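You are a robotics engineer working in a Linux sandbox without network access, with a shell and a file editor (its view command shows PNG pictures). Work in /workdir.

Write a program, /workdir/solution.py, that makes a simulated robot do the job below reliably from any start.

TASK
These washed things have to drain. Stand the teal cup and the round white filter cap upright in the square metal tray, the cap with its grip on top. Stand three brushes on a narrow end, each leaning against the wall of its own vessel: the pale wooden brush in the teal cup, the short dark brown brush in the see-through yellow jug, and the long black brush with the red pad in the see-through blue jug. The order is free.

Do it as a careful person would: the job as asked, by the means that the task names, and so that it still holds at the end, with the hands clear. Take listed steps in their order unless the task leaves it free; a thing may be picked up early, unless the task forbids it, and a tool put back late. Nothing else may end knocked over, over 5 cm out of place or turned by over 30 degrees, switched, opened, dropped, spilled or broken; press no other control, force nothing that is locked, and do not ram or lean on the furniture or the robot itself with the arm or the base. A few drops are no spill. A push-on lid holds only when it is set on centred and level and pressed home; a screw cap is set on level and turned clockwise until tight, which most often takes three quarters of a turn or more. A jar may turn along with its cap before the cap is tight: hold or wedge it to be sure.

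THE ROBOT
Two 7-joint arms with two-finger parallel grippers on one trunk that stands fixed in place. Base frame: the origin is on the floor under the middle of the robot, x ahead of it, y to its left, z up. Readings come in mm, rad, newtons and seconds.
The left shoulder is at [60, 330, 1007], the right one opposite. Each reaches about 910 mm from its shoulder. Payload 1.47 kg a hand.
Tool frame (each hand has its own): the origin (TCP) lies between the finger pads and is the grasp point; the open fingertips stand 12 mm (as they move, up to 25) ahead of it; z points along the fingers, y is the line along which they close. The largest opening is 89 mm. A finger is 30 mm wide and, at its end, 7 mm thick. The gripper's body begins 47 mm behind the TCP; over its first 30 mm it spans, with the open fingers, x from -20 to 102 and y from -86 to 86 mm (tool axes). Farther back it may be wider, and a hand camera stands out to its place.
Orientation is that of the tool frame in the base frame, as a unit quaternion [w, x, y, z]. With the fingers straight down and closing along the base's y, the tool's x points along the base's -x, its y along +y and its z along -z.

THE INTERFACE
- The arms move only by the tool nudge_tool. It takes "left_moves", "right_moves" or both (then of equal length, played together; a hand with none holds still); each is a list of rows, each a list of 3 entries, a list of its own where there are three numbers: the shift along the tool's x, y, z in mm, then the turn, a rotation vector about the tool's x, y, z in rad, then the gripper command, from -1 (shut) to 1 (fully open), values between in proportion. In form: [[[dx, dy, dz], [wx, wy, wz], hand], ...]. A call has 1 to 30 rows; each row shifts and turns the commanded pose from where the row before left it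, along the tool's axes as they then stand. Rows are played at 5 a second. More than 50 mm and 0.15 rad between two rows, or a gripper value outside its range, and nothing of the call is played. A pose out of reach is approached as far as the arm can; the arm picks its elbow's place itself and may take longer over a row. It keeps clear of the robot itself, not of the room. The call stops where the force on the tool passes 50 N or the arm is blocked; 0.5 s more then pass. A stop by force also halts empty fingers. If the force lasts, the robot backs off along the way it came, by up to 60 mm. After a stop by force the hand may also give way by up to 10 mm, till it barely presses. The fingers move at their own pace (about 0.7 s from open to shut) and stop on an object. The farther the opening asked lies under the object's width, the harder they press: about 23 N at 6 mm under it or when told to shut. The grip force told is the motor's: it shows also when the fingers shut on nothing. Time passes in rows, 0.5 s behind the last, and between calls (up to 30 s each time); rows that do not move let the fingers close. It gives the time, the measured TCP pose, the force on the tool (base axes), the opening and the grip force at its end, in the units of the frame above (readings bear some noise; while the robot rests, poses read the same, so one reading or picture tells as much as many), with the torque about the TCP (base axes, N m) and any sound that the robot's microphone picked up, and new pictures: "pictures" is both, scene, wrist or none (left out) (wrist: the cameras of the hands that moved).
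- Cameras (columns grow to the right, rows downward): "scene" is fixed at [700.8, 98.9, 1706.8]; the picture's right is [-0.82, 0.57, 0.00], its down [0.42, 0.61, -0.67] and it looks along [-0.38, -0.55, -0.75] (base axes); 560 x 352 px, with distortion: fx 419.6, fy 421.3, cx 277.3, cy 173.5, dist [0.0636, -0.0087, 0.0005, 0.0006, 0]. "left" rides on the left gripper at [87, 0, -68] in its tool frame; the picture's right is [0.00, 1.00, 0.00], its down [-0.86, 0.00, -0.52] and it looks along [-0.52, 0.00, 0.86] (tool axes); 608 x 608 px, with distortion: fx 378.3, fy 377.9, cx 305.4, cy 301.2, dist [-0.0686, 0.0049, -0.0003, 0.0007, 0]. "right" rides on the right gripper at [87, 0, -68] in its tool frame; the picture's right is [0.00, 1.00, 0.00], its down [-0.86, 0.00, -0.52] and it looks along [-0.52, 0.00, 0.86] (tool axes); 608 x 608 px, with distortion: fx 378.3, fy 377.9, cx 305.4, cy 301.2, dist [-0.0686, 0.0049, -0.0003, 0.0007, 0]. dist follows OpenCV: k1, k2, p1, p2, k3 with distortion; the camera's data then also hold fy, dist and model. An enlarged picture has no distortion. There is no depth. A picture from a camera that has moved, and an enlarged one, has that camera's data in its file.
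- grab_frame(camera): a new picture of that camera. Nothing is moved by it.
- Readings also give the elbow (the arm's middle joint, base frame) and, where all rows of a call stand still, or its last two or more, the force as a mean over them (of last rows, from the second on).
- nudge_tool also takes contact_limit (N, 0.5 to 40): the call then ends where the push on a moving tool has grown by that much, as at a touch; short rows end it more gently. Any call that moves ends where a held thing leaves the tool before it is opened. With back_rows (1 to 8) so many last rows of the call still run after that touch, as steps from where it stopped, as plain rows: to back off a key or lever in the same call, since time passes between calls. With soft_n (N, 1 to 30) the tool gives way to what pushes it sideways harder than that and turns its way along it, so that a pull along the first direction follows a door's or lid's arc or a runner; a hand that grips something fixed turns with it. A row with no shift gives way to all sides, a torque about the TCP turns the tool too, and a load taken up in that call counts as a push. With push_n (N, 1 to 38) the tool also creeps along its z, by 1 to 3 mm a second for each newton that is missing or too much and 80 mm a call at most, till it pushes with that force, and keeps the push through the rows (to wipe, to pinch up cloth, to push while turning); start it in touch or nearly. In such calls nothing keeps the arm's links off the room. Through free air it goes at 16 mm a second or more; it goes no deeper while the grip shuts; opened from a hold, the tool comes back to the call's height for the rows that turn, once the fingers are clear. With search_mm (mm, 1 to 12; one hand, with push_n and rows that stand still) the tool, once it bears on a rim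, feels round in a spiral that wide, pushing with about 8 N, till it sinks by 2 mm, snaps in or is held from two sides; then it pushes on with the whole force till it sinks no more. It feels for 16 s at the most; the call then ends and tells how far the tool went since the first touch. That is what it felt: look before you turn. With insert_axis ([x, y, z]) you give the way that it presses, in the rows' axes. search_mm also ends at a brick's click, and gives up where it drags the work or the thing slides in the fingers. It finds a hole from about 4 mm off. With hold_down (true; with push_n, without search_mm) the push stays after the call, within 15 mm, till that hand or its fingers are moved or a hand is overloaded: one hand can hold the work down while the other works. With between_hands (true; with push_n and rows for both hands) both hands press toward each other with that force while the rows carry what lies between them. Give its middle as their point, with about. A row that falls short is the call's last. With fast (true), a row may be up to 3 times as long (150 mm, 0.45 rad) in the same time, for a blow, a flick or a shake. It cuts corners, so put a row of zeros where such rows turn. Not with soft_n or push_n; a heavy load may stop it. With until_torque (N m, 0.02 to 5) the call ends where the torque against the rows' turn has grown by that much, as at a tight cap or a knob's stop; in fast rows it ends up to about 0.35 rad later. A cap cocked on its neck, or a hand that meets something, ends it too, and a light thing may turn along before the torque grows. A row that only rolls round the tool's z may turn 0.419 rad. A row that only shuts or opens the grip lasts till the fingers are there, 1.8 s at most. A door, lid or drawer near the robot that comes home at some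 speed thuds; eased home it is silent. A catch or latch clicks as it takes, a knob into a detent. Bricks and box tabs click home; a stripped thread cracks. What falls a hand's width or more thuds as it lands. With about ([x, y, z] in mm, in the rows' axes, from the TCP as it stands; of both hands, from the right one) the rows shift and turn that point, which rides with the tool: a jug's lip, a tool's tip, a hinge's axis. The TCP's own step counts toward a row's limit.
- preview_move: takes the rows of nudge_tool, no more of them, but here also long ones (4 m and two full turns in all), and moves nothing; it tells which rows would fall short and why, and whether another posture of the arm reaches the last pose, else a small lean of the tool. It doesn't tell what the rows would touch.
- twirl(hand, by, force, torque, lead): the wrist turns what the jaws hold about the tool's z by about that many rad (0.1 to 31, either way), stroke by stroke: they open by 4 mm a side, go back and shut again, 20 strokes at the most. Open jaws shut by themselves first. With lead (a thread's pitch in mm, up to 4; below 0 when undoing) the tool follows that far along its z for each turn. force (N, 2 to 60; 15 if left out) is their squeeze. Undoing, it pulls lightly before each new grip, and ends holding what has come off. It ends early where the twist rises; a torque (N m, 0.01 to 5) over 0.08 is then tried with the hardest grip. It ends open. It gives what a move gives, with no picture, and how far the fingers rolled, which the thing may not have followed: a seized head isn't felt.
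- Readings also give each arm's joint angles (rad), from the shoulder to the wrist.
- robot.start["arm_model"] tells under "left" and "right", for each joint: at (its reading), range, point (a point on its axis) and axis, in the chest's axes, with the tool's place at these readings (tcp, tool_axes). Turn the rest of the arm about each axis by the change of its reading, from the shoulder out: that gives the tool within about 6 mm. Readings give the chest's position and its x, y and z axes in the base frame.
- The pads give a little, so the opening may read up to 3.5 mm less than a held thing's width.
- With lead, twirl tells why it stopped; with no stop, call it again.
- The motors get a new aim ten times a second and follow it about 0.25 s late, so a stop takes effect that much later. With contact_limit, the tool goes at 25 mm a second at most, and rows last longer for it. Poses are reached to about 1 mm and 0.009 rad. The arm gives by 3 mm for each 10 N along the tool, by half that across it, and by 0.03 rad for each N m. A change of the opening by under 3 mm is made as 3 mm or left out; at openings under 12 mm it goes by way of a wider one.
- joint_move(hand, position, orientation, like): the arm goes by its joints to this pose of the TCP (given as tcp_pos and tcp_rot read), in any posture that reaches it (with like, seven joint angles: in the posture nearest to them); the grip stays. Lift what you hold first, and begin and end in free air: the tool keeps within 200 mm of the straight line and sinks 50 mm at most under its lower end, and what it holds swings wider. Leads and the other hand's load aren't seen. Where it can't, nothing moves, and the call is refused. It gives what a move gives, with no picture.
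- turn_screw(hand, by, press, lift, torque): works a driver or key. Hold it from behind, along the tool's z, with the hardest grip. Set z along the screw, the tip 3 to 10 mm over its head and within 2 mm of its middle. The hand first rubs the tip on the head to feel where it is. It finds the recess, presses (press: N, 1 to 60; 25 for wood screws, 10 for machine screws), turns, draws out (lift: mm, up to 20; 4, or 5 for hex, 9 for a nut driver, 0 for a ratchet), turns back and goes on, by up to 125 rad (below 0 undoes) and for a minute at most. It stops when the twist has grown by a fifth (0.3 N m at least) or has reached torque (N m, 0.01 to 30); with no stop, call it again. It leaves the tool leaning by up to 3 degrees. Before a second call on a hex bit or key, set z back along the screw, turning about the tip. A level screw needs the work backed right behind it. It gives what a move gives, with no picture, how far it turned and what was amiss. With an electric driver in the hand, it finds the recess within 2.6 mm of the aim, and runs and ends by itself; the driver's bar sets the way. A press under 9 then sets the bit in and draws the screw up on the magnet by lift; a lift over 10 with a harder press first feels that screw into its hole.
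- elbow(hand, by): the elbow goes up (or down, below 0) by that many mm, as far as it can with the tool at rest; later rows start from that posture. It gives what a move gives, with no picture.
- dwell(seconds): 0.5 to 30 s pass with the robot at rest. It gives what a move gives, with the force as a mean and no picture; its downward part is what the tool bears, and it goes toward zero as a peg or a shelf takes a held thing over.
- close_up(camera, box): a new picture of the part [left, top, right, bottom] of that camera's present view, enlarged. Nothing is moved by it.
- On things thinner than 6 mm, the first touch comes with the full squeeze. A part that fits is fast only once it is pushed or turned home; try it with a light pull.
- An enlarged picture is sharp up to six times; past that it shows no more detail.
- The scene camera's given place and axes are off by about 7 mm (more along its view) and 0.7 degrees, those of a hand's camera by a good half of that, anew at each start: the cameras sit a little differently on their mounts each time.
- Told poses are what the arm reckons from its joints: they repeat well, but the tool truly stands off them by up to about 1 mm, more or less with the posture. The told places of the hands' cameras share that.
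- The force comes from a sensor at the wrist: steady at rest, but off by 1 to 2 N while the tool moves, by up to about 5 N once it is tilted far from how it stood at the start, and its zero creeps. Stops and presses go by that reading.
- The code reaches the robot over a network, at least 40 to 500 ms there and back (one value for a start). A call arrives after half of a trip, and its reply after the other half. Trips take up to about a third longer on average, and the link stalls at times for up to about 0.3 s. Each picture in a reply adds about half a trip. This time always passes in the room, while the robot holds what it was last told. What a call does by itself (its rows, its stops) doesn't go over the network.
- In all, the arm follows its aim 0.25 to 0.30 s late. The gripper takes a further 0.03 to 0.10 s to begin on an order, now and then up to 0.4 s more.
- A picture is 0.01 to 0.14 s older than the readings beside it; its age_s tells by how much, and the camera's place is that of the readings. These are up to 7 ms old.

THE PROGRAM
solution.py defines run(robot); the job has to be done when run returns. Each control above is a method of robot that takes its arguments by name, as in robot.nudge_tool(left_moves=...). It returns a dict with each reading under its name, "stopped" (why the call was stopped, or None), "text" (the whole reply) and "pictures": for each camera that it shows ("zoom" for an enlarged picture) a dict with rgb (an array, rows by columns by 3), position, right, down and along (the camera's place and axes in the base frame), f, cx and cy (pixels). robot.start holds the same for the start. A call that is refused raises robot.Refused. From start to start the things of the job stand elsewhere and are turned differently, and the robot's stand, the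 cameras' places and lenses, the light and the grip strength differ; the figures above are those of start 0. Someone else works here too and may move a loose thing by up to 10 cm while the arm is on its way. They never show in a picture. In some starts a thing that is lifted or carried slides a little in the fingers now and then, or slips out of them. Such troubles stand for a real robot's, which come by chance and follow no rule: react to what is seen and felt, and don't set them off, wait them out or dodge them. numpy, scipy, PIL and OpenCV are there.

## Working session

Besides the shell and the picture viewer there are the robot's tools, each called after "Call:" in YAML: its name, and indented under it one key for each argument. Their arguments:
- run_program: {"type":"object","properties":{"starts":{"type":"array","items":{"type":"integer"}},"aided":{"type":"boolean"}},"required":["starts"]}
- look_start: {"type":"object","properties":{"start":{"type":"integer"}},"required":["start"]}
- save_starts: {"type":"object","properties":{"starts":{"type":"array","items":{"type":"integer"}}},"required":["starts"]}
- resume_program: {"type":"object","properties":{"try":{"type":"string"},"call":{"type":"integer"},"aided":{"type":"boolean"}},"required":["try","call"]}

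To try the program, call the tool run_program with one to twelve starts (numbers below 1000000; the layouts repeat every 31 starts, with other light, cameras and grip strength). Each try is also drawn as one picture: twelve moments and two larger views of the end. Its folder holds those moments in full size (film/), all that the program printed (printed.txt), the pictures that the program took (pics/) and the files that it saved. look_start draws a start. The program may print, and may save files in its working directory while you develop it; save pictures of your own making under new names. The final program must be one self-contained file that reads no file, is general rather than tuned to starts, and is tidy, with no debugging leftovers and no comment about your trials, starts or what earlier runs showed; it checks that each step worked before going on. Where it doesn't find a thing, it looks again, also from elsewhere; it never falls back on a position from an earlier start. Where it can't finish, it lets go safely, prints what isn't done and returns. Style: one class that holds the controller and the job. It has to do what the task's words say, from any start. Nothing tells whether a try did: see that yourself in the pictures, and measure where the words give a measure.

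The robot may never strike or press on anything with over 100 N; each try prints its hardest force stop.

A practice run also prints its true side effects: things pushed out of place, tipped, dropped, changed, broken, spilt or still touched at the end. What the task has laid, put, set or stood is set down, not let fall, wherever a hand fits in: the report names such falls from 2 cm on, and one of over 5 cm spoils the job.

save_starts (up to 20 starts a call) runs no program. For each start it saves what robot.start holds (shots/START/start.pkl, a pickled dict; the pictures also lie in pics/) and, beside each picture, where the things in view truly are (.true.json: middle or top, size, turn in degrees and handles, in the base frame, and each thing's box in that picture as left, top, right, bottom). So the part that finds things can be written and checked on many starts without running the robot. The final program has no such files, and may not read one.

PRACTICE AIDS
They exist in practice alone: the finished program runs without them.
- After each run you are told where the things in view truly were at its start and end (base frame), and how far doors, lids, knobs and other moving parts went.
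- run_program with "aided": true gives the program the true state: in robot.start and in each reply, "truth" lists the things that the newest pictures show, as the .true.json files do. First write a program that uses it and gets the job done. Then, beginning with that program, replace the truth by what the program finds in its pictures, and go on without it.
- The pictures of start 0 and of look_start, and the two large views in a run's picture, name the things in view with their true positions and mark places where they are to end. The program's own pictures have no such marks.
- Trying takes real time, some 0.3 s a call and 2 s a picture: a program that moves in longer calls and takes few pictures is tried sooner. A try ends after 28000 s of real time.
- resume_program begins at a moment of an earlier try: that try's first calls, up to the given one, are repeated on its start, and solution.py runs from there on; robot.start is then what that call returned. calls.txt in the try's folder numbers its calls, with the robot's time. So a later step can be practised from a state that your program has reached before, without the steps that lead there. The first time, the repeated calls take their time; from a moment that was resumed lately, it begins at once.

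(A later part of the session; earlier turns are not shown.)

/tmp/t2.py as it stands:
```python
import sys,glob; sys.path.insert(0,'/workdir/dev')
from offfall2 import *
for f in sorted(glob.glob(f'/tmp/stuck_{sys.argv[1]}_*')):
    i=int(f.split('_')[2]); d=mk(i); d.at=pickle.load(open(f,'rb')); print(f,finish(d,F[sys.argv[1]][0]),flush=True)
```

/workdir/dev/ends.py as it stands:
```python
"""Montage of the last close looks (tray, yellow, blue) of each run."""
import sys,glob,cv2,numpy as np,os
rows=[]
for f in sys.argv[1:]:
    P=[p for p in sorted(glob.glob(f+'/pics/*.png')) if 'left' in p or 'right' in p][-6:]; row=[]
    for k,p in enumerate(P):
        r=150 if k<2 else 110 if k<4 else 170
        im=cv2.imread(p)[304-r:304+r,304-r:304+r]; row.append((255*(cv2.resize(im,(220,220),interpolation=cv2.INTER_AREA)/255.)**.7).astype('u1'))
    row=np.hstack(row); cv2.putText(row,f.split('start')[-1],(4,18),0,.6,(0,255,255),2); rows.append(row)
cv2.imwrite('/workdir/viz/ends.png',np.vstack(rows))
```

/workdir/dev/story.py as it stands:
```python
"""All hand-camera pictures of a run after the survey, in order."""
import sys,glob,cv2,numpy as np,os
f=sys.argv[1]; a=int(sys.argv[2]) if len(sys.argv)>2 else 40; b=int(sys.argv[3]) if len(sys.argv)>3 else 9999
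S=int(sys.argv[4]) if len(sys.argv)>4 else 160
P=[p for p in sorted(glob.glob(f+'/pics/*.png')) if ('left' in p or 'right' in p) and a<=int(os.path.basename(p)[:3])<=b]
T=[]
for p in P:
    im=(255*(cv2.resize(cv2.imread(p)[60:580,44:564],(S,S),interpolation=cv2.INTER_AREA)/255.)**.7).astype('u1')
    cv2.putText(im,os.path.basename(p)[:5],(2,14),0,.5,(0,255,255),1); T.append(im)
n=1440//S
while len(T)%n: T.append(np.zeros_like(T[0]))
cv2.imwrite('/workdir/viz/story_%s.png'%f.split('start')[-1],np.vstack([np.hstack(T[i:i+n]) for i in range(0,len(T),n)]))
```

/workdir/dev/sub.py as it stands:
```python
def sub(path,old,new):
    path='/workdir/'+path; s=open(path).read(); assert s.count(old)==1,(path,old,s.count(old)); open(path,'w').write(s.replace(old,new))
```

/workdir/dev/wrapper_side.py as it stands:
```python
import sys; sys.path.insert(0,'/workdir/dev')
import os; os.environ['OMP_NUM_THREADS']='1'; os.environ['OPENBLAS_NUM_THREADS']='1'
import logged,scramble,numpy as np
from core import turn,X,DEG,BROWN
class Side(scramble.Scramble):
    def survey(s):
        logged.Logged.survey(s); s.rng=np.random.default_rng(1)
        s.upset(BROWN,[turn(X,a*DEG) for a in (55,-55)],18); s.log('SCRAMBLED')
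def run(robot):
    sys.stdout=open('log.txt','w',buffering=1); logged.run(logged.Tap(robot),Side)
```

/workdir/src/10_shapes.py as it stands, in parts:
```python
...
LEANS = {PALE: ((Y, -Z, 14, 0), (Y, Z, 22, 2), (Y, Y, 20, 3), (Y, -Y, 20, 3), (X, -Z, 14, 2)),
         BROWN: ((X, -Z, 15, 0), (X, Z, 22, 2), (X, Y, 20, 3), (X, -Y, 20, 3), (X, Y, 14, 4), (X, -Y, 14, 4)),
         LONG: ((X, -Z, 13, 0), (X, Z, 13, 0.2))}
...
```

View /workdir/viz/story_1273.png

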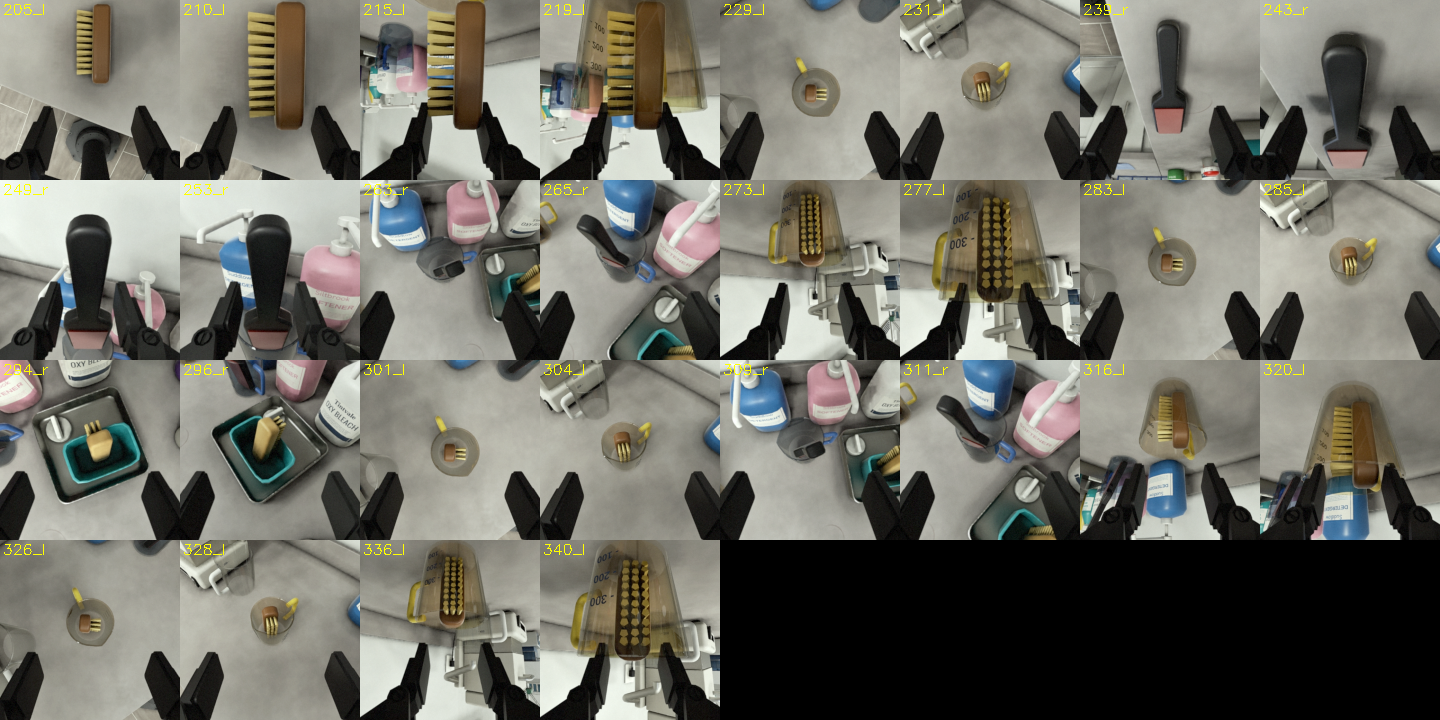

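```bash
cd /workdir && PYTHONPATH=dev python - <<'E'
from sub import sub
sub('src/10_shapes.py','(X, Y, 14, 4), (X, -Y, 14, 4))','(X, Y, 16, 6), (X, -Y, 16, 6))')
E
bash dev/build.sh; cd dev; (timeout 200 python offfall2.py dark 2 3 > /tmp/f1.txt 2>&1 &); timeout 400 python /tmp/t2.py dark; cat /tmp/f1.txt; cp wrapper_side.py ../solution.py
```

```text
/tmp/stuck_dark_12_0.pkl dark*4 dark12
/tmp/stuck_dark_12_1.pkl dark12
/tmp/stuck_dark_12_2.pkl dark*3 dark12
/tmp/stuck_dark_16_0.pkl dark12
/tmp/stuck_dark_16_1.pkl dark13
/tmp/stuck_dark_16_2.pkl dark*4 dark12
/tmp/stuck_dark_20_0.pkl dark12
/tmp/stuck_dark_20_1.pkl dark*8 dark12
/tmp/stuck_dark_7_2.pkl  STUCK takings=[0, 0] seats=3696
dark 2 0 dark10
dark 2 1 dark10
dark 2 2 dark11
dark 3 0 dark12
dark 3 1 dark11
dark 3 2 dark11
```

Call:
run_program:
  starts: [1314,1318,1322,1273]
  aided: true

```text
start 1314: the program ran to its end; ended at 522 s after 240 calls; force stops 0; side effects: none; picture: runs/035_start1314/film.png
truly, at the start (base frame, mm): clothes brush middle [603.0, -13.0, 917.0], turned 96.0 degrees; catch jug middle [870.0, 73.0, 964.0], turned -167.0 degrees; suede brush middle [707.0, 104.0, 927.0], turned -118.0 degrees; measuring jug middle [785.0, 251.0, 956.0], turned -141.0 degrees; steam water cup middle [713.0, -13.0, 939.0], turned 6.0 degrees; steel tray middle [854.0, -226.0, 929.0], turned -160.0 degrees; pump filter middle [651.0, -265.0, 925.0], turned 178.0 degrees; collar brush middle [621.0, -182.0, 927.0], turned -4.0 degrees
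truly, at the end (base frame, mm): clothes brush middle [856.0, 70.0, 1031.0], turned -164.0 degrees; catch jug middle [870.0, 73.0, 964.0], turned -167.0 degrees; suede brush middle [806.0, 260.0, 961.0], turned -22.0 degrees; measuring jug middle [785.0, 250.0, 956.0], turned -142.0 degrees; steam water cup middle [835.0, -204.0, 943.0], turned 5.0 degrees; steel tray middle [854.0, -226.0, 929.0], turned -160.0 degrees; pump filter middle [821.0, -297.0, 929.0], turned -159.0 degrees; collar brush middle [874.0, -201.0, 973.0], turned -173.0 degrees; denim patch middle [410.0, -607.0, 908.0], its own corners [[352.0, -690.0, 907.0], [487.0, -663.0, 909.0], [465.0, -528.0, 908.0], [331.0, -554.0, 909.0]], 100% lying open
truly, parts that move: label printer word dial turns from 0 (shut) to 180 (open) degrees: 0 at the start, 0 to 0 on the way, 0 at the end; detergent pump slides from 0 (shut) to 18 (open) mm: -0 at the start, -0 to -0 on the way, -0 at the end; softener pump slides from 0 (shut) to 18 (open) mm: -0 at the start, -0 to -0 on the way, -0 at the end; water distiller switch turns from -7 (shut) to 7 (open) degrees: -7 at the start, -7 to -7 on the way, -7 at the end; dial turns from 0 (shut) to 355 (open) degrees: 0 at the start, 0 to 0 on the way, 0 at the end; oxy bleach pump slides from 0 (shut) to 18 (open) mm: -0 at the start, -0 to -0 on the way, -0 at the end; top rag chest drawer slides from 0 (shut) to 475 (open) mm: 0 at the start, 0 to 0 on the way, 0 at the end; second rag chest drawer slides from 0 (shut) to 475 (open) mm: 0 at the start, 0 to 0 on the way, 0 at the end

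start 1318: the program ran to its end; ended at 500 s after 237 calls; force stops 0; side effects: none; picture: runs/035_start1318/film.png
truly, at the start (base frame, mm): clothes brush middle [595.0, -71.0, 902.0], turned 86.0 degrees; catch jug middle [868.0, -13.0, 949.0], turned -107.0 degrees; suede brush middle [714.0, 29.0, 912.0], turned -47.0 degrees; measuring jug middle [822.0, 162.0, 941.0], turned 50.0 degrees; steam water cup middle [711.0, -81.0, 924.0], turned -10.0 degrees; steel tray middle [797.0, -336.0, 914.0], turned 169.0 degrees; pump filter middle [618.0, -335.0, 910.0], turned -4.0 degrees; collar brush middle [546.0, -283.0, 912.0], turned -105.0 degrees
truly, at the end (base frame, mm): clothes brush middle [844.0, 14.0, 1016.0], turned 162.0 degrees; catch jug middle [867.0, -13.0, 949.0], turned -107.0 degrees; suede brush middle [822.0, 150.0, 945.0], turned 173.0 degrees; measuring jug middle [824.0, 163.0, 941.0], turned 56.0 degrees; steam water cup middle [800.0, -320.0, 928.0], turned -56.0 degrees; steel tray middle [797.0, -336.0, 914.0], turned 169.0 degrees; pump filter middle [731.0, -380.0, 914.0], turned -12.0 degrees; collar brush middle [814.0, -312.0, 958.0], turned -146.0 degrees; denim patch middle [301.0, -622.0, 893.0], its own corners [[230.0, -693.0, 892.0], [368.0, -691.0, 893.0], [370.0, -554.0, 893.0], [233.0, -556.0, 894.0]], 100% lying open
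truly, parts that move: detergent pump slides from 0 (shut) to 18 (open) mm: -0 at the start, -0 to -0 on the way, -0 at the end; softener pump slides from 0 (shut) to 18 (open) mm: -0 at the start, -0 to -0 on the way, -0 at the end; water distiller switch turns from -7 (shut) to 7 (open) degrees: -7 at the start, -7 to -7 on the way, -7 at the end; dial turns from 0 (shut) to 355 (open) degrees: 0 at the start, 0 to 0 on the way, 0 at the end; oxy bleach pump slides from 0 (shut) to 18 (open) mm: -0 at the start, -0 to -0 on the way, -0 at the end; water distiller head turns from 0 (shut) to 100 (open) degrees: -0 at the start, -0 to -0 on the way, -0 at the end; top rag chest drawer slides from 0 (shut) to 475 (open) mm: 0 at the start, 0 to 0 on the way, 0 at the end; second rag chest drawer slides from 0 (shut) to 475 (open) mm: 0 at the start, 0 to 0 on the way, 0 at the end

start 1322: the program ran to its end; ended at 694 s after 264 calls; force stops 0; side effects: none; picture: runs/035_start1322/film.png
truly, at the start (base frame, mm): clothes brush middle [545.0, -30.0, 906.0], turned 84.0 degrees; catch jug middle [813.0, -38.0, 953.0], turned -3.0 degrees; suede brush middle [700.0, 15.0, 917.0], turned 93.0 degrees; measuring jug middle [798.0, 176.0, 946.0], turned -28.0 degrees; steam water cup middle [664.0, -118.0, 929.0], turned 84.0 degrees; steel tray middle [744.0, -322.0, 918.0], turned -91.0 degrees; pump filter middle [551.0, -326.0, 915.0], turned 79.0 degrees; collar brush middle [571.0, -243.0, 917.0], turned -3.0 degrees
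truly, at the end (base frame, mm): clothes brush middle [768.0, -18.0, 1020.0], turned 146.0 degrees; catch jug middle [813.0, -38.0, 953.0], turned -4.0 degrees; suede brush middle [774.0, 196.0, 949.0], turned 93.0 degrees; measuring jug middle [799.0, 178.0, 946.0], turned -34.0 degrees; steam water cup middle [718.0, -336.0, 933.0], turned 89.0 degrees; steel tray middle [744.0, -322.0, 918.0], turned -91.0 degrees; pump filter middle [803.0, -268.0, 919.0], turned 179.0 degrees; collar brush middle [734.0, -335.0, 962.0], turned 179.0 degrees; denim patch middle [260.0, -621.0, 897.0], its own corners [[189.0, -693.0, 897.0], [327.0, -690.0, 898.0], [329.0, -553.0, 897.0], [192.0, -555.0, 899.0]], 100% lying open
truly, parts that move: detergent pump slides from 0 (shut) to 18 (open) mm: -0 at the start, -0 to -0 on the way, -0 at the end; softener pump slides from 0 (shut) to 18 (open) mm: -0 at the start, -0 to -0 on the way, -0 at the end; water distiller switch turns from -7 (shut) to 7 (open) degrees: -7 at the start, -7 to -7 on the way, -7 at the end; water distiller head turns from 0 (shut) to 100 (open) degrees: -0 at the start, -0 to -0 on the way, -0 at the end; dial turns from 0 (shut) to 355 (open) degrees: 0 at the start, 0 to 0 on the way, 0 at the end; oxy bleach pump slides from 0 (shut) to 18 (open) mm: -0 at the start, -0 to -0 on the way, -0 at the end; top rag chest drawer slides from 0 (shut) to 475 (open) mm: 0 at the start, 0 to 0 on the way, 0 at the end; second rag chest drawer slides from 0 (shut) to 475 (open) mm: 0 at the start, 0 to 0 on the way, 0 at the end

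start 1273: the program ran to its end; ended at 512 s after 239 calls; force stops 0; side effects: none; picture: runs/035_start1273/film.png
truly, at the start (base frame, mm): clothes brush middle [544.0, -106.0, 917.0], turned 87.0 degrees; catch jug middle [844.0, -122.0, 964.0], turned -89.0 degrees; suede brush middle [701.0, 38.0, 928.0], turned -131.0 degrees; measuring jug middle [773.0, 180.0, 957.0], turned -11.0 degrees; steam water cup middle [653.0, -124.0, 940.0], turned -3.0 degrees; steel tray middle [765.0, -309.0, 929.0], turned -3.0 degrees; pump filter middle [532.0, -348.0, 926.0], turned 107.0 degrees; collar brush middle [566.0, -280.0, 928.0], turned -3.0 degrees
truly, at the end (base frame, mm): clothes brush middle [812.0, -112.0, 1032.0], turned -164.0 degrees; catch jug middle [844.0, -122.0, 964.0], turned -89.0 degrees; suede brush middle [760.0, 178.0, 962.0], turned -23.0 degrees; measuring jug middle [774.0, 179.0, 957.0], turned -11.0 degrees; steam water cup middle [739.0, -322.0, 944.0], turned -93.0 degrees; steel tray middle [765.0, -309.0, 929.0], turned -3.0 degrees; pump filter middle [825.0, -257.0, 930.0], turned 178.0 degrees; collar brush middle [756.0, -323.0, 973.0], turned 177.0 degrees
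truly, parts that move: detergent pump slides from 0 (shut) to 18 (open) mm: -0 at the start, -0 to -0 on the way, -0 at the end; softener pump slides from 0 (shut) to 18 (open) mm: -0 at the start, -0 to -0 on the way, -0 at the end; water distiller switch turns from -7 (shut) to 7 (open) degrees: -7 at the start, -7 to -7 on the way, -7 at the end; water distiller head turns from 0 (shut) to 100 (open) degrees: -0 at the start, -0 to -0 on the way, -0 at the end; dial turns from 0 (shut) to 355 (open) degrees: 0 at the start, 0 to 0 on the way, 0 at the end; oxy bleach pump slides from 0 (shut) to 18 (open) mm: -0 at the start, -0 to -0 on the way, -0 at the end; top rag chest drawer slides from 0 (shut) to 475 (open) mm: 0 at the start, 0 to 0 on the way, 0 at the end; second rag chest drawer slides from 0 (shut) to 475 (open) mm: 0 at the start, 0 to 0 on the way, 0 at the end
```

```bash
cd /workdir && cp dev/core.py solution.py && cp dev/core.py dev/final_v5.py; for d in runs/035_start*; do echo "== $d"; grep -E "fallen|DROPPED|STOP|PLAN brown|put brown|END|take False|LOST" $d/log.txt | cut -c1-100; done; python dev/ends.py runs/035_start*; diff solution.py dev/final_v4.py
```

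```text
== runs/035_start1273
#59    fallen brown 0.58 e(0,0,1) tilt 90/90
#156 PLAN brown left ->yel cost 10.6 tilt 25 of brown long
#184   put brown done
#239 END pale est L13b F2 G0 true L14b F-0 G-1
#239 END brown est L18s F-0 G1 true L1s F1 G10
#239 END long est L14k F-0 G-2 true L14k F1 G-0
== runs/035_start1314
#58    fallen brown 0.59 e(1,1,1) tilt 90/90
#156 PLAN brown left ->yel cost 12.0 tilt 49 of brown long
#184   put brown done
#240 END pale est L14b F2 G3 true L14b F1 G1
#240 END brown est L17s F-2 G3 true L1s F1 G6
#240 END long est L14k F-2 G-0 true L14k F1 G0
== runs/035_start1318
#58    fallen brown 0.47 e(-1,-1,1) tilt 90/90
#152 PLAN brown left ->yel cost 12.0 tilt 49 of brown long
#181   put brown done
#237 END pale est L13b F2 G-0 true L14b F1 G0
#237 END brown est L15s F-2 G1 true L1s F-0 G6
#237 END long est L13k F-1 G-1 true L13k F1 G2
== runs/035_start1322
#44    STOP left stopped in row 5 (left hand): the held thing left the tool; the commanded pose is n
#56    fallen brown 0.69 e(0,-2,1)
#56   DROPPED at call 44 [700.8  14.2  65.8]
#56   take False
#81    fallen brown 0.61 e(1,-2,1) tilt 90/90
#178 PLAN brown left ->yel cost 12.1 tilt 49 of brown long
#209   put brown NOT DONE
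#264 END pale est L13b F2 G-0 true L14b F-0 G0
#264 END brown est L3s F-2 G4 true L8b F-1 G-0
#264 END long est L15k F-0 G-1 true L15k F0 G-0
228c228
<          BROWN: ((X, -Z, 15, 0), (X, Z, 22, 2), (X, Y, 20, 3), (X, -Y, 20, 3), (X, Y, 16, 6), (X, -Y, 16, 6)),
---
>          BROWN: ((X, -Z, 15, 0), (X, Z, 22, 2), (X, Y, 20, 3), (X, -Y, 20, 3)),
235c235
< FACES = {CUP: (86 * X, 180 * X), CAP: (134 * X, 95 * Y), LONG: (180 * X, 90 * X, -90 * X),
---
> FACES = {CUP: (86 * X, 180 * X), CAP: (134 * X, 95 * Y), LONG: (180 * X,),
981,982d980
<             for (x, cost), down in product(((55, 1), (80, 1.3), (105, 2)), (-Y, Y)):  # for a brush on its edge
<                 add(np.array([x, 0, 9]), Z, down, range(-45, 46, 15), 18, 10, cost)
```

View /workdir/viz/ends.png

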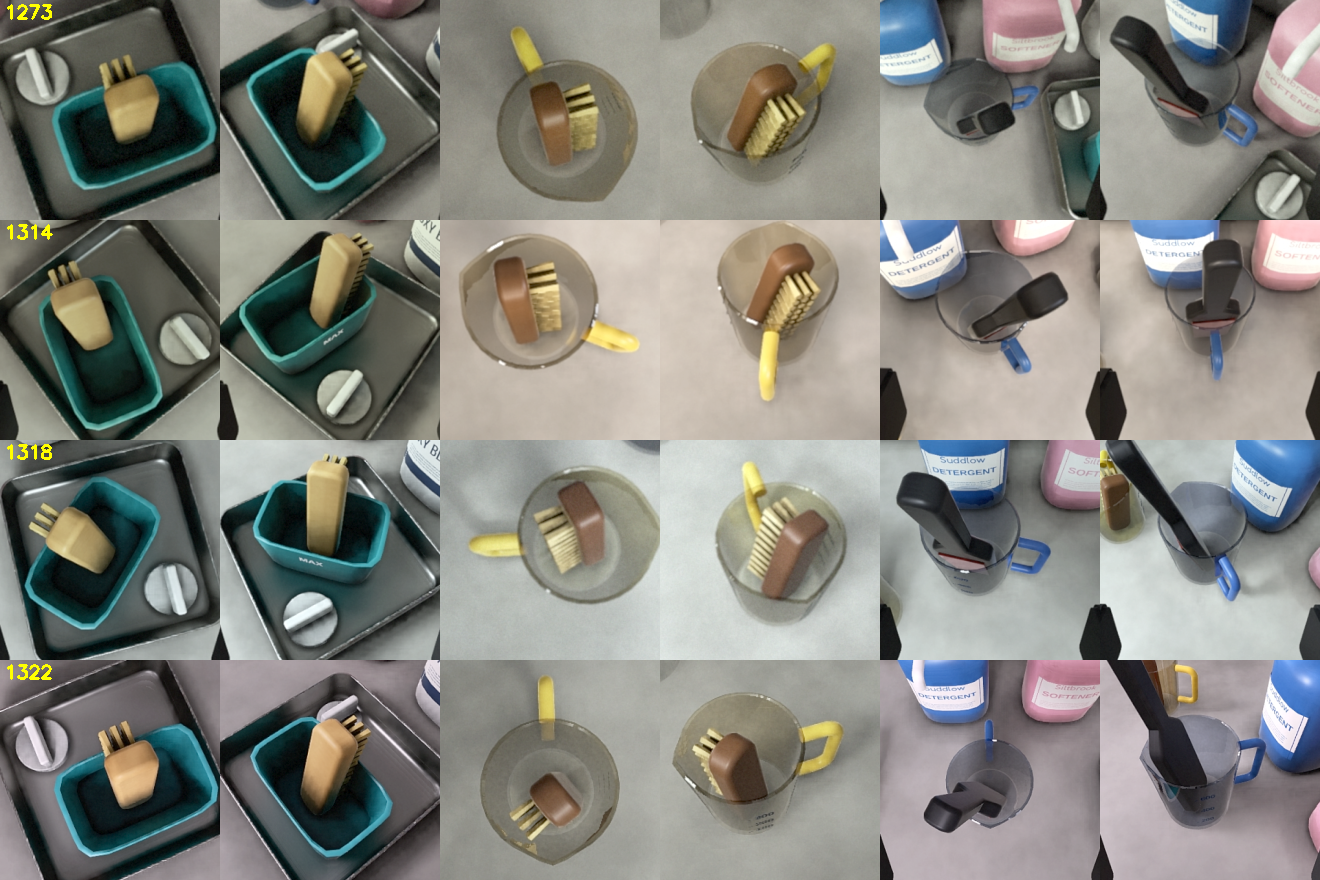

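Call:
run_program:
  starts: [1413,1419,1420,1421,1422,1423,1424,1425]

```text
start 1413: the program ran to its end; ended at 624 s after 259 calls; force stops 0; side effects: none; picture: runs/036_start1413/film.png
truly, at the start (base frame, mm): clothes brush middle [391.0, 339.0, 914.0], turned 134.0 degrees; catch jug middle [532.0, 603.0, 961.0], turned 147.0 degrees; suede brush middle [371.0, 507.0, 924.0], turned 15.0 degrees; measuring jug middle [318.0, 676.0, 953.0], turned -18.0 degrees; steam water cup middle [478.0, 406.0, 936.0], turned 44.0 degrees; steel tray middle [690.0, 361.0, 926.0], turned 44.0 degrees; pump filter middle [533.0, 145.0, 922.0], turned 123.0 degrees; collar brush middle [573.0, 236.0, 924.0], turned 144.0 degrees
truly, at the end (base frame, mm): clothes brush middle [539.0, 561.0, 1028.0], turned -105.0 degrees; catch jug middle [532.0, 603.0, 961.0], turned 147.0 degrees; suede brush middle [293.0, 690.0, 955.0], turned -61.0 degrees; measuring jug middle [314.0, 679.0, 953.0], turned -18.0 degrees; steam water cup middle [673.0, 362.0, 940.0], turned -91.0 degrees; steel tray middle [690.0, 361.0, 926.0], turned 44.0 degrees; pump filter middle [760.0, 353.0, 926.0], turned 134.0 degrees; collar brush middle [689.0, 364.0, 970.0], turned -1.0 degrees; label printer tape lid middle [482.0, -516.0, 1007.0], turned to -0.0 degrees (shut 0.0, open 100.0); label printer word dial middle [454.0, -413.0, 937.0], turned to 0.0 degrees (shut 0.0, open 180.0); label printer print button middle [404.0, -544.0, 981.0], slid to -0.0 (shut 0.0, open 2.0); label printer middle [449.0, -543.0, 953.0], turned -136.0 degrees
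truly, parts that move: dial turns from 0 (shut) to 355 (open) degrees: 0 at the start, 0 to 0 on the way, 0 at the end; softener pump slides from 0 (shut) to 18 (open) mm: -0 at the start, -0 to -0 on the way, -0 at the end; detergent pump slides from 0 (shut) to 18 (open) mm: -0 at the start, -0 to -0 on the way, -0 at the end; water distiller switch turns from -7 (shut) to 7 (open) degrees: -7 at the start, -7 to -7 on the way, -7 at the end; water distiller head turns from 0 (shut) to 100 (open) degrees: -0 at the start, -0 to -0 on the way, -0 at the end; oxy bleach pump slides from 0 (shut) to 18 (open) mm: -0 at the start, -0 to -0 on the way, -0 at the end; top rag chest drawer slides from 0 (shut) to 475 (open) mm: 0 at the start, 0 to 0 on the way, 0 at the end; second rag chest drawer slides from 0 (shut) to 475 (open) mm: 0 at the start, 0 to 0 on the way, 0 at the end

start 1419: the program ran to its end; ended at 446 s after 226 calls; force stops 0; side effects: none; picture: runs/036_start1419/film.png
truly, at the start (base frame, mm): clothes brush middle [442.0, -355.0, 904.0], turned 52.0 degrees; catch jug middle [675.0, -478.0, 951.0], turned -38.0 degrees; suede brush middle [573.0, -343.0, 914.0], turned -73.0 degrees; measuring jug middle [791.0, -218.0, 943.0], turned -38.0 degrees; steam water cup middle [521.0, -433.0, 926.0], turned -38.0 degrees; steel tray middle [481.0, -686.0, 916.0], turned 47.0 degrees; pump filter middle [343.0, -599.0, 912.0], turned -161.0 degrees; collar brush middle [359.0, -510.0, 914.0], turned -38.0 degrees
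truly, at the end (base frame, mm): clothes brush middle [684.0, -484.0, 1019.0], turned -36.0 degrees; catch jug middle [675.0, -478.0, 951.0], turned -38.0 degrees; suede brush middle [785.0, -204.0, 946.0], turned -170.0 degrees; measuring jug middle [792.0, -216.0, 943.0], turned -42.0 degrees; steam water cup middle [453.0, -681.0, 930.0], turned -132.0 degrees; steel tray middle [481.0, -686.0, 916.0], turned 47.0 degrees; pump filter middle [561.0, -684.0, 916.0], turned -74.0 degrees; collar brush middle [464.0, -692.0, 960.0], turned -42.0 degrees
truly, parts that move: water distiller switch turns from -7 (shut) to 7 (open) degrees: -7 at the start, -7 to -7 on the way, -7 at the end; water distiller head turns from 0 (shut) to 100 (open) degrees: -0 at the start, -0 to -0 on the way, -0 at the end; dial turns from 0 (shut) to 355 (open) degrees: 0 at the start, 0 to 0 on the way, 0 at the end; softener pump slides from 0 (shut) to 18 (open) mm: -0 at the start, -0 to -0 on the way, -0 at the end; detergent pump slides from 0 (shut) to 18 (open) mm: -0 at the start, -0 to -0 on the way, -0 at the end; oxy bleach pump slides from 0 (shut) to 18 (open) mm: -0 at the start, -0 to -0 on the way, -0 at the end; top rag chest drawer slides from 0 (shut) to 475 (open) mm: 0 at the start, 0 to 0 on the way, 0 at the end; second rag chest drawer slides from 0 (shut) to 475 (open) mm: 0 at the start, 0 to 0 on the way, 0 at the end

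start 1420: the program ran to its end; ended at 850 s after 352 calls; force stops 0; side effects: spot brush on the floor; picture: runs/036_start1420/film.png
truly, at the start (base frame, mm): clothes brush middle [552.0, -81.0, 903.0], turned 89.0 degrees; catch jug middle [799.0, 37.0, 950.0], turned -86.0 degrees; suede brush middle [684.0, 73.0, 913.0], turned -60.0 degrees; measuring jug middle [718.0, 209.0, 942.0], turned -33.0 degrees; steam water cup middle [661.0, -95.0, 925.0], turned -1.0 degrees; steel tray middle [778.0, -277.0, 915.0], turned -1.0 degrees; pump filter middle [587.0, -344.0, 911.0], turned -1.0 degrees; collar brush middle [546.0, -257.0, 913.0], turned 13.0 degrees
truly, at the end (base frame, mm): clothes brush middle [767.0, 44.0, 1017.0], turned -161.0 degrees; catch jug middle [799.0, 37.0, 950.0], turned -86.0 degrees; suede brush middle [709.0, 221.0, 944.0], turned -153.0 degrees; measuring jug middle [718.0, 209.0, 942.0], turned -33.0 degrees; steam water cup middle [751.0, -262.0, 929.0], turned -91.0 degrees; steel tray middle [778.0, -277.0, 915.0], turned -1.0 degrees; pump filter middle [837.0, -223.0, 915.0], turned -1.0 degrees; collar brush middle [450.0, -150.0, 13.0], turned 80.0 degrees
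truly, parts that move: detergent pump slides from 0 (shut) to 18 (open) mm: -0 at the start, -0 to -0 on the way, -0 at the end; softener pump slides from 0 (shut) to 18 (open) mm: -0 at the start, -0 to -0 on the way, -0 at the end; water distiller switch turns from -7 (shut) to 7 (open) degrees: -7 at the start, -7 to -7 on the way, -7 at the end; water distiller head turns from 0 (shut) to 100 (open) degrees: -0 at the start, -0 to -0 on the way, -0 at the end; dial turns from 0 (shut) to 355 (open) degrees: 0 at the start, 0 to 0 on the way, 0 at the end; oxy bleach pump slides from 0 (shut) to 18 (open) mm: -0 at the start, -0 to -0 on the way, -0 at the end; top rag chest drawer slides from 0 (shut) to 475 (open) mm: 0 at the start, 0 to 0 on the way, 0 at the end; second rag chest drawer slides from 0 (shut) to 475 (open) mm: 0 at the start, 0 to 0 on the way, 0 at the end
Not done: the pale wooden brush does not stand in the teal cup.

start 1421: the program ran to its end; ended at 635 s after 290 calls; force stops 0; side effects: none; picture: runs/036_start1421/film.png
truly, at the start (base frame, mm): clothes brush middle [534.0, -27.0, 912.0], turned 97.0 degrees; catch jug middle [807.0, 21.0, 959.0], turned -77.0 degrees; suede brush middle [619.0, 71.0, 923.0], turned 159.0 degrees; measuring jug middle [684.0, 326.0, 952.0], turned 82.0 degrees; steam water cup middle [645.0, -27.0, 935.0], turned 7.0 degrees; steel tray middle [766.0, -213.0, 924.0], turned 78.0 degrees; pump filter middle [604.0, -283.0, 921.0], turned 7.0 degrees; collar brush middle [548.0, -220.0, 923.0], turned -1.0 degrees
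truly, at the end (base frame, mm): clothes brush middle [775.0, 23.0, 1027.0], turned -151.0 degrees; catch jug middle [807.0, 21.0, 959.0], turned -77.0 degrees; suede brush middle [686.0, 305.0, 955.0], turned 128.0 degrees; measuring jug middle [684.0, 326.0, 952.0], turned 86.0 degrees; steam water cup middle [772.0, -196.0, 939.0], turned -57.0 degrees; steel tray middle [766.0, -213.0, 924.0], turned 78.0 degrees; pump filter middle [698.0, -256.0, 925.0], turned 17.0 degrees; collar brush middle [786.0, -186.0, 968.0], turned -147.0 degrees; denim patch middle [344.0, -622.0, 903.0], its own corners [[287.0, -705.0, 903.0], [422.0, -678.0, 904.0], [399.0, -542.0, 903.0], [265.0, -569.0, 905.0]], 100% lying open
truly, parts that move: dial turns from 0 (shut) to 355 (open) degrees: 0 at the start, 0 to 0 on the way, 0 at the end; detergent pump slides from 0 (shut) to 18 (open) mm: -0 at the start, -0 to -0 on the way, -0 at the end; softener pump slides from 0 (shut) to 18 (open) mm: -0 at the start, -0 to -0 on the way, -0 at the end; water distiller switch turns from -7 (shut) to 7 (open) degrees: -7 at the start, -7 to -7 on the way, -7 at the end; water distiller head turns from 0 (shut) to 100 (open) degrees: -0 at the start, -0 to -0 on the way, -0 at the end; oxy bleach pump slides from 0 (shut) to 18 (open) mm: -0 at the start, -0 to -0 on the way, -0 at the end; top rag chest drawer slides from 0 (shut) to 475 (open) mm: 0 at the start, 0 to 0 on the way, 0 at the end; second rag chest drawer slides from 0 (shut) to 475 (open) mm: 0 at the start, 0 to 0 on the way, 0 at the end

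start 1422: the program ran to its end; ended at 461 s after 212 calls; force stops 0; side effects: none; picture: runs/036_start1422/film.png
truly, at the start (base frame, mm): clothes brush middle [573.0, -39.0, 913.0], turned 94.0 degrees; catch jug middle [838.0, 15.0, 960.0], turned -57.0 degrees; suede brush middle [647.0, 91.0, 924.0], turned 90.0 degrees; measuring jug middle [721.0, 296.0, 953.0], turned -66.0 degrees; steam water cup middle [684.0, -43.0, 936.0], turned 4.0 degrees; steel tray middle [799.0, -223.0, 925.0], turned 95.0 degrees; pump filter middle [633.0, -297.0, 922.0], turned 4.0 degrees; collar brush middle [616.0, -208.0, 924.0], turned 4.0 degrees
truly, at the end (base frame, mm): clothes brush middle [798.0, 47.0, 1028.0], turned 162.0 degrees; catch jug middle [837.0, 16.0, 960.0], turned -58.0 degrees; suede brush middle [718.0, 320.0, 955.0], turned 55.0 degrees; measuring jug middle [721.0, 296.0, 953.0], turned -66.0 degrees; steam water cup middle [799.0, -207.0, 940.0], turned -40.0 degrees; steel tray middle [799.0, -223.0, 925.0], turned 95.0 degrees; pump filter middle [748.0, -285.0, 926.0], turned 5.0 degrees; collar brush middle [810.0, -195.0, 969.0], turned -130.0 degrees; denim patch middle [358.0, -625.0, 904.0], its own corners [[298.0, -705.0, 904.0], [434.0, -684.0, 905.0], [417.0, -548.0, 904.0], [282.0, -569.0, 906.0]], 100% lying open
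truly, parts that move: detergent pump slides from 0 (shut) to 18 (open) mm: -0 at the start, -0 to -0 on the way, -0 at the end; softener pump slides from 0 (shut) to 18 (open) mm: -0 at the start, -0 to -0 on the way, -0 at the end; water distiller switch turns from -7 (shut) to 7 (open) degrees: -7 at the start, -7 to -7 on the way, -7 at the end; dial turns from 0 (shut) to 355 (open) degrees: 0 at the start, 0 to 0 on the way, 0 at the end; oxy bleach pump slides from 0 (shut) to 18 (open) mm: -0 at the start, -0 to -0 on the way, -0 at the end; water distiller head turns from 0 (shut) to 100 (open) degrees: -0 at the start, -0 to -0 on the way, -0 at the end; top rag chest drawer slides from 0 (shut) to 475 (open) mm: 0 at the start, 0 to 0 on the way, 0 at the end; second rag chest drawer slides from 0 (shut) to 475 (open) mm: 0 at the start, 0 to 0 on the way, 0 at the end

start 1423: the program ran to its end; ended at 512 s after 220 calls; force stops 0; side effects: none; picture: runs/036_start1423/film.png
truly, at the start (base frame, mm): clothes brush middle [590.0, -110.0, 920.0], turned 84.0 degrees; catch jug middle [856.0, -104.0, 967.0], turned 92.0 degrees; suede brush middle [703.0, -1.0, 931.0], turned 126.0 degrees; measuring jug middle [797.0, 213.0, 960.0], turned -42.0 degrees; steam water cup middle [698.0, -134.0, 943.0], turned -6.0 degrees; steel tray middle [797.0, -327.0, 932.0], turned -6.0 degrees; pump filter middle [574.0, -365.0, 929.0], turned 117.0 degrees; collar brush middle [609.0, -291.0, 931.0], turned -6.0 degrees
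truly, at the end (base frame, mm): clothes brush middle [829.0, -109.0, 1035.0], turned 152.0 degrees; catch jug middle [856.0, -104.0, 967.0], turned 92.0 degrees; suede brush middle [792.0, 223.0, 963.0], turned -14.0 degrees; measuring jug middle [798.0, 213.0, 960.0], turned -42.0 degrees; steam water cup middle [821.0, -332.0, 947.0], turned -51.0 degrees; steel tray middle [797.0, -327.0, 932.0], turned -6.0 degrees; pump filter middle [736.0, -374.0, 933.0], turned 173.0 degrees; collar brush middle [835.0, -322.0, 976.0], turned -141.0 degrees
truly, parts that move: detergent pump slides from 0 (shut) to 18 (open) mm: -0 at the start, -0 to -0 on the way, -0 at the end; softener pump slides from 0 (shut) to 18 (open) mm: -0 at the start, -0 to -0 on the way, -0 at the end; water distiller head turns from 0 (shut) to 100 (open) degrees: -0 at the start, -0 to -0 on the way, -0 at the end; water distiller switch turns from -7 (shut) to 7 (open) degrees: -7 at the start, -7 to -7 on the way, -7 at the end; dial turns from 0 (shut) to 355 (open) degrees: 0 at the start, 0 to 0 on the way, 0 at the end; oxy bleach pump slides from 0 (shut) to 18 (open) mm: -0 at the start, -0 to -0 on the way, -0 at the end; top rag chest drawer slides from 0 (shut) to 475 (open) mm: 0 at the start, 0 to 0 on the way, 0 at the end; second rag chest drawer slides from 0 (shut) to 475 (open) mm: 0 at the start, 0 to 0 on the way, 0 at the end

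start 1424: the program ran to its end; ended at 528 s after 232 calls; force stops 0; side effects: none; picture: runs/036_start1424/film.png
truly, at the start (base frame, mm): clothes brush middle [527.0, -118.0, 907.0], turned 84.0 degrees; catch jug middle [820.0, -88.0, 954.0], turned 96.0 degrees; suede brush middle [683.0, -24.0, 917.0], turned 153.0 degrees; measuring jug middle [798.0, 198.0, 946.0], turned 41.0 degrees; steam water cup middle [636.0, -141.0, 929.0], turned -6.0 degrees; steel tray middle [738.0, -332.0, 919.0], turned -6.0 degrees; pump filter middle [564.0, -369.0, 915.0], turned 37.0 degrees; collar brush middle [541.0, -292.0, 917.0], turned -6.0 degrees
truly, at the end (base frame, mm): clothes brush middle [791.0, -119.0, 1021.0], turned -159.0 degrees; catch jug middle [820.0, -88.0, 954.0], turned 96.0 degrees; suede brush middle [790.0, 188.0, 949.0], turned 10.0 degrees; measuring jug middle [798.0, 198.0, 946.0], turned 42.0 degrees; steam water cup middle [708.0, -342.0, 933.0], turned -96.0 degrees; steel tray middle [738.0, -332.0, 919.0], turned -5.0 degrees; pump filter middle [801.0, -282.0, 919.0], turned -7.0 degrees; collar brush middle [724.0, -344.0, 963.0], turned 174.0 degrees
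truly, parts that move: detergent pump slides from 0 (shut) to 18 (open) mm: -0 at the start, -0 to -0 on the way, -0 at the end; softener pump slides from 0 (shut) to 18 (open) mm: -0 at the start, -0 to -0 on the way, -0 at the end; water distiller switch turns from -7 (shut) to 7 (open) degrees: -7 at the start, -7 to -7 on the way, -7 at the end; dial turns from 0 (shut) to 355 (open) degrees: 0 at the start, 0 to 0 on the way, 0 at the end; oxy bleach pump slides from 0 (shut) to 18 (open) mm: -0 at the start, -0 to -0 on the way, -0 at the end; water distiller head turns from 0 (shut) to 100 (open) degrees: -0 at the start, -0 to -0 on the way, -0 at the end; top rag chest drawer slides from 0 (shut) to 475 (open) mm: 0 at the start, 0 to 0 on the way, 0 at the end; second rag chest drawer slides from 0 (shut) to 475 (open) mm: 0 at the start, 0 to 0 on the way, 0 at the end

start 1425: the program ran to its end; ended at 496 s after 218 calls; force stops 0; side effects: none; picture: runs/036_start1425/film.png
truly, at the start (base frame, mm): clothes brush middle [526.0, -68.0, 912.0], turned 87.0 degrees; catch jug middle [803.0, -48.0, 959.0], turned 103.0 degrees; suede brush middle [653.0, 1.0, 922.0], turned 178.0 degrees; measuring jug middle [705.0, 205.0, 952.0], turned -168.0 degrees; steam water cup middle [640.0, -121.0, 935.0], turned -110.0 degrees; steel tray middle [720.0, -338.0, 924.0], turned 179.0 degrees; pump filter middle [517.0, -315.0, 920.0], turned 83.0 degrees; collar brush middle [547.0, -242.0, 922.0], turned -3.0 degrees
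truly, at the end (base frame, mm): clothes brush middle [782.0, -49.0, 1026.0], turned 146.0 degrees; catch jug middle [803.0, -48.0, 959.0], turned 103.0 degrees; suede brush middle [729.0, 204.0, 953.0], turned -45.0 degrees; measuring jug middle [706.0, 205.0, 952.0], turned -168.0 degrees; steam water cup middle [693.0, -324.0, 939.0], turned -92.0 degrees; steel tray middle [720.0, -338.0, 924.0], turned 179.0 degrees; pump filter middle [774.0, -395.0, 924.0], turned -2.0 degrees; collar brush middle [710.0, -325.0, 968.0], turned 178.0 degrees; denim patch middle [239.0, -622.0, 903.0], its own corners [[169.0, -695.0, 902.0], [307.0, -691.0, 904.0], [307.0, -553.0, 903.0], [170.0, -557.0, 905.0]], 100% lying open
truly, parts that move: softener pump slides from 0 (shut) to 18 (open) mm: -0 at the start, -0 to -0 on the way, -0 at the end; top rag chest drawer slides from 0 (shut) to 475 (open) mm: 0 at the start, 0 to 0 on the way, 0 at the end; detergent pump slides from 0 (shut) to 18 (open) mm: -0 at the start, -0 to -0 on the way, -0 at the end; water distiller switch turns from -7 (shut) to 7 (open) degrees: -7 at the start, -7 to -7 on the way, -7 at the end; dial turns from 0 (shut) to 355 (open) degrees: 0 at the start, 0 to 0 on the way, 0 at the end; oxy bleach pump slides from 0 (shut) to 18 (open) mm: -0 at the start, -0 to -0 on the way, -0 at the end; water distiller head turns from 0 (shut) to 100 (open) degrees: -0 at the start, -0 to -0 on the way, -0 at the end; second rag chest drawer slides from 0 (shut) to 475 (open) mm: 0 at the start, 0 to 0 on the way, 0 at the end
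```

```bash
cd /workdir; python dev/story.py runs/036_start1420 40 230; python dev/story.py runs/036_start1421 40; sed -n 662,800p solution.py
```

```text
        for goal in goals:
            poses += between(poses[-1], goal, step, step / 200)
        return self.play(hand, poses[1:], **options)

    def set_grip(self, hand, opening):
        self.grip[hand] = opening
        self.play(hand, [], still=2)

    def route(self, hand, goal):
        """A way from here to the posture goal: its tool poses, and how far it is from being clear."""
        tree, start = self.obstacles(hand, sway=True), self.joints(hand)
        ends = self.forward(hand, [start, goal])[0]
        inward = unit((self.arms[hand].shoulder - ends[:, :3, 3]) * [1, 1, 0])
        options = list(product((0, 50, 100, 160, 230), (0, 70, 160, 280)))
        vias = []
        for q, T, back in zip((start, goal), ends, inward):
            raised = np.array([shift(up * Z + far * back) @ T for up, far in options])
            reached, ok = self.solve(hand, raised, q, steps=20)
            vias.append([(up + far, via) for (up, far), via, good in zip(options, reached, ok) if good] or [(0, q)])
        load = self.load if self.load and self.load.hand == hand else None
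        opening = self.width(hand) if load else max(self.width(hand), self.grip[hand])

        def room(q):
            tools = self.forward(hand, q)[0]
            least = np.minimum(self.hand_room(tree, tools, opening), self.arm_room(tree, hand, q))
            return np.minimum(least, self.load_room(tree, load.name, tools @ load.pose)) if load else least

        def leg(a, b):
            n = int(abs(b - a) @ [45, 45, 25, 35, 18, 20, 12]) + 2
            return np.linspace(a, b, min(n, 60))

        def shortfall(q, ease_from=()):
            """Missing clearance along q; near the route's own ends less is asked."""
            places, wanted = self.forward(hand, q)[0][:, :3, 3], np.full(len(q), 3.0)
            for k in ease_from:
                away = np.linalg.norm(places - ends[k, :3, 3], axis=1)
                wanted = np.minimum(wanted, at_ends[k] - 0.3 + away / 45)
            return np.maximum(wanted - room(q), 0).max()

        if room(np.array([start, goal])).min() < 1:  # an end may lie within the long brush's sway
            tree = self.obstacles(hand)
        at_ends = room(np.array([start, goal]))
        outs = [(shortfall(leg(start, via), (0, 1)), far, via) for far, via in vias[0]]
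        ins = [(shortfall(leg(via, goal), (0, 1)), far, via) for far, via in vias[1]]
        pairs = sorted(product(outs, ins), key=lambda p: 600 * max(p[0][0], p[1][0]) + p[0][1] + p[1][1])
        best = (np.inf,)
        for (bad_out, _, a), (bad_in, _, b) in pairs[:90]:
            if max(bad_out, bad_in) < best[0]:
                bad = max(bad_out, bad_in, shortfall(leg(a, b), (0, 1)))
                if bad < best[0]:
                    best = (bad, a, b)
            if best[0] < 0.05:
                break
        bad, a, b = best
        return self.forward(hand, np.vstack([leg(start, a), leg(a, b), leg(b, goal)]))[0], bad

    def travel(self, hand, goal, posture):
        """Go round the obstacles to the tool pose goal. Returns None, or why it didn't get there."""
        tools, bad = self.route(hand, posture)
        if bad > 2.2:
            return "no clear way"
        poses, step = [self.tool(hand)], 45 if self.load is None else 36
        for T, after in zip(tools, [*tools[1:], goal]):
            distance, angle = apart(poses[-1], after)
            if distance > step or angle > 0.14:
                poses.append(T)
        stop = self.play(hand, poses[1:] + [goal], still=2)
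        distance, angle = apart(self.tool(hand), goal)
        if stop is None and (distance > 8 or angle > 0.05):
            return "the arm fell short"
        return stop

    def park(self, hand):
        """Take the empty hand to its rest in front of its shoulder, clear of the work, and untwist the arm."""
        goal = frame(-Y, -Z, self.arms[hand].shoulder * [1, 1, 0] + [270, 0, self.table + 330])
        posture = self.postures(hand, goal[None])[0][0]
        distance, angle = apart(self.tool(hand), goal)
        if (distance > 20 or angle > 0.1) and self.travel(hand, goal, posture):
            rise = np.clip(goal[2, 3] - self.tool(hand)[2, 3], 0, 120)
            self.line(hand, shift(rise * Z) @ self.tool(hand), contact_limit=8)
            self.travel(hand, goal, posture)
        if abs(self.joints(hand) - posture).max() > 0.25 and apart(self.tool(hand), goal)[0] < 120:
            x, y, z, w = Rotation.from_matrix(goal[:3, :3]).as_quat().tolist()
            with suppress(self.robot.Refused):
                self.state = self.robot.joint_move(hand=hand, position=goal[:3, 3].tolist(),
                                                   orientation=[w, x, y, z], like=posture.tolist())

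    # ------------------------------------------------------------- looking

    def view(self, picture, camera):
        """A picture made ready for matching, with the robot's arms masked out."""
        view = make_view(picture, camera, self.casts[camera])
        for centres, radii in map(self.body, HANDS):
            for centre, radius in zip(carry(inverse(self.eye(view)), centres), radii + 2):
                if centre[2] > max(1.2 * radius, 0.55 * np.linalg.norm(centre)):
                    size = view.f * radius * np.linalg.norm(centre) / centre[2] ** 2
                    cv2.circle(view.free, project(view, centre).round().astype(int), int(size) + 2, 0, -1)
        return view

    def eye(self, view):
        return view.told @ twist(self.mounts[view.camera])

    def snap(self, camera):
        return self.view(self.robot.grab_frame(camera=camera)["pictures"][camera], camera)

    def zoom(self, target, radius):
        """The scene camera's enlarged views (one or none) of a ball round target."""
        scene = self.scene
        middle = carry(inverse(self.eye(scene)), target)
        size, half = np.array(scene.free.shape[::-1]), scene.f * radius / middle[2] * np.array([1.6, 1])
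        low, high = (np.clip(project(scene, middle) + side * half, 0, size).astype(int) for side in (-1, 1))
        if min(high - low) < 30:
            return []
        reply = self.robot.close_up(camera="scene", box=[*low.tolist(), *high.tolist()])
        return [self.view(reply["pictures"]["zoom"], "scene")]

    def viewpoints(self, hand, target, distance, swing=0, dip=65):
        """Tool poses and postures from which a hand's camera sees target, the best first."""
        way = target - self.arms[hand].shoulder
        options = np.array(list(product(range(-75, 76, 25), (45, 55, 65, 75, 85), (1, 1.2))))
        tools = []
        for turned, dipped, farther in options:
            heading = turn(Z, np.arctan2(way[1], way[0]) + turned * DEG) @ turn(Y, dipped * DEG)
            camera = frame(-heading[:3, 2], heading[:3, 0], target - farther * distance * heading[:3, 0])
            tools.append(camera @ inverse(self.arms[hand].eye))
        tools, tree = np.array(tools), self.obstacles(hand, sway=True)
        q, ok = self.postures(hand, tools)
        room = np.minimum(self.hand_room(tree, tools, OPEN), self.arm_room(tree, hand, q))
        cost = 1.5 * self.strain(q) + abs(options - [swing, dip, 1]) @ [0.02, 0.04, 2]
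        ok &= (room > 2.5) & (self.strain(q) < 2.5)
        return [(tools[k], q[k]) for k in np.argsort(cost) if ok[k]]

    # ------------------------------------------------------------ matching

    @staticmethod
    def visible(view, eye, name, poses):
        """The outline of a thing, less what the robot and the things at these poses hide."""
        back = inverse(eye)
        points, normals, parts = outline(MODELS[name], back @ poses[name], 6 if name == ROOM else 3)
```

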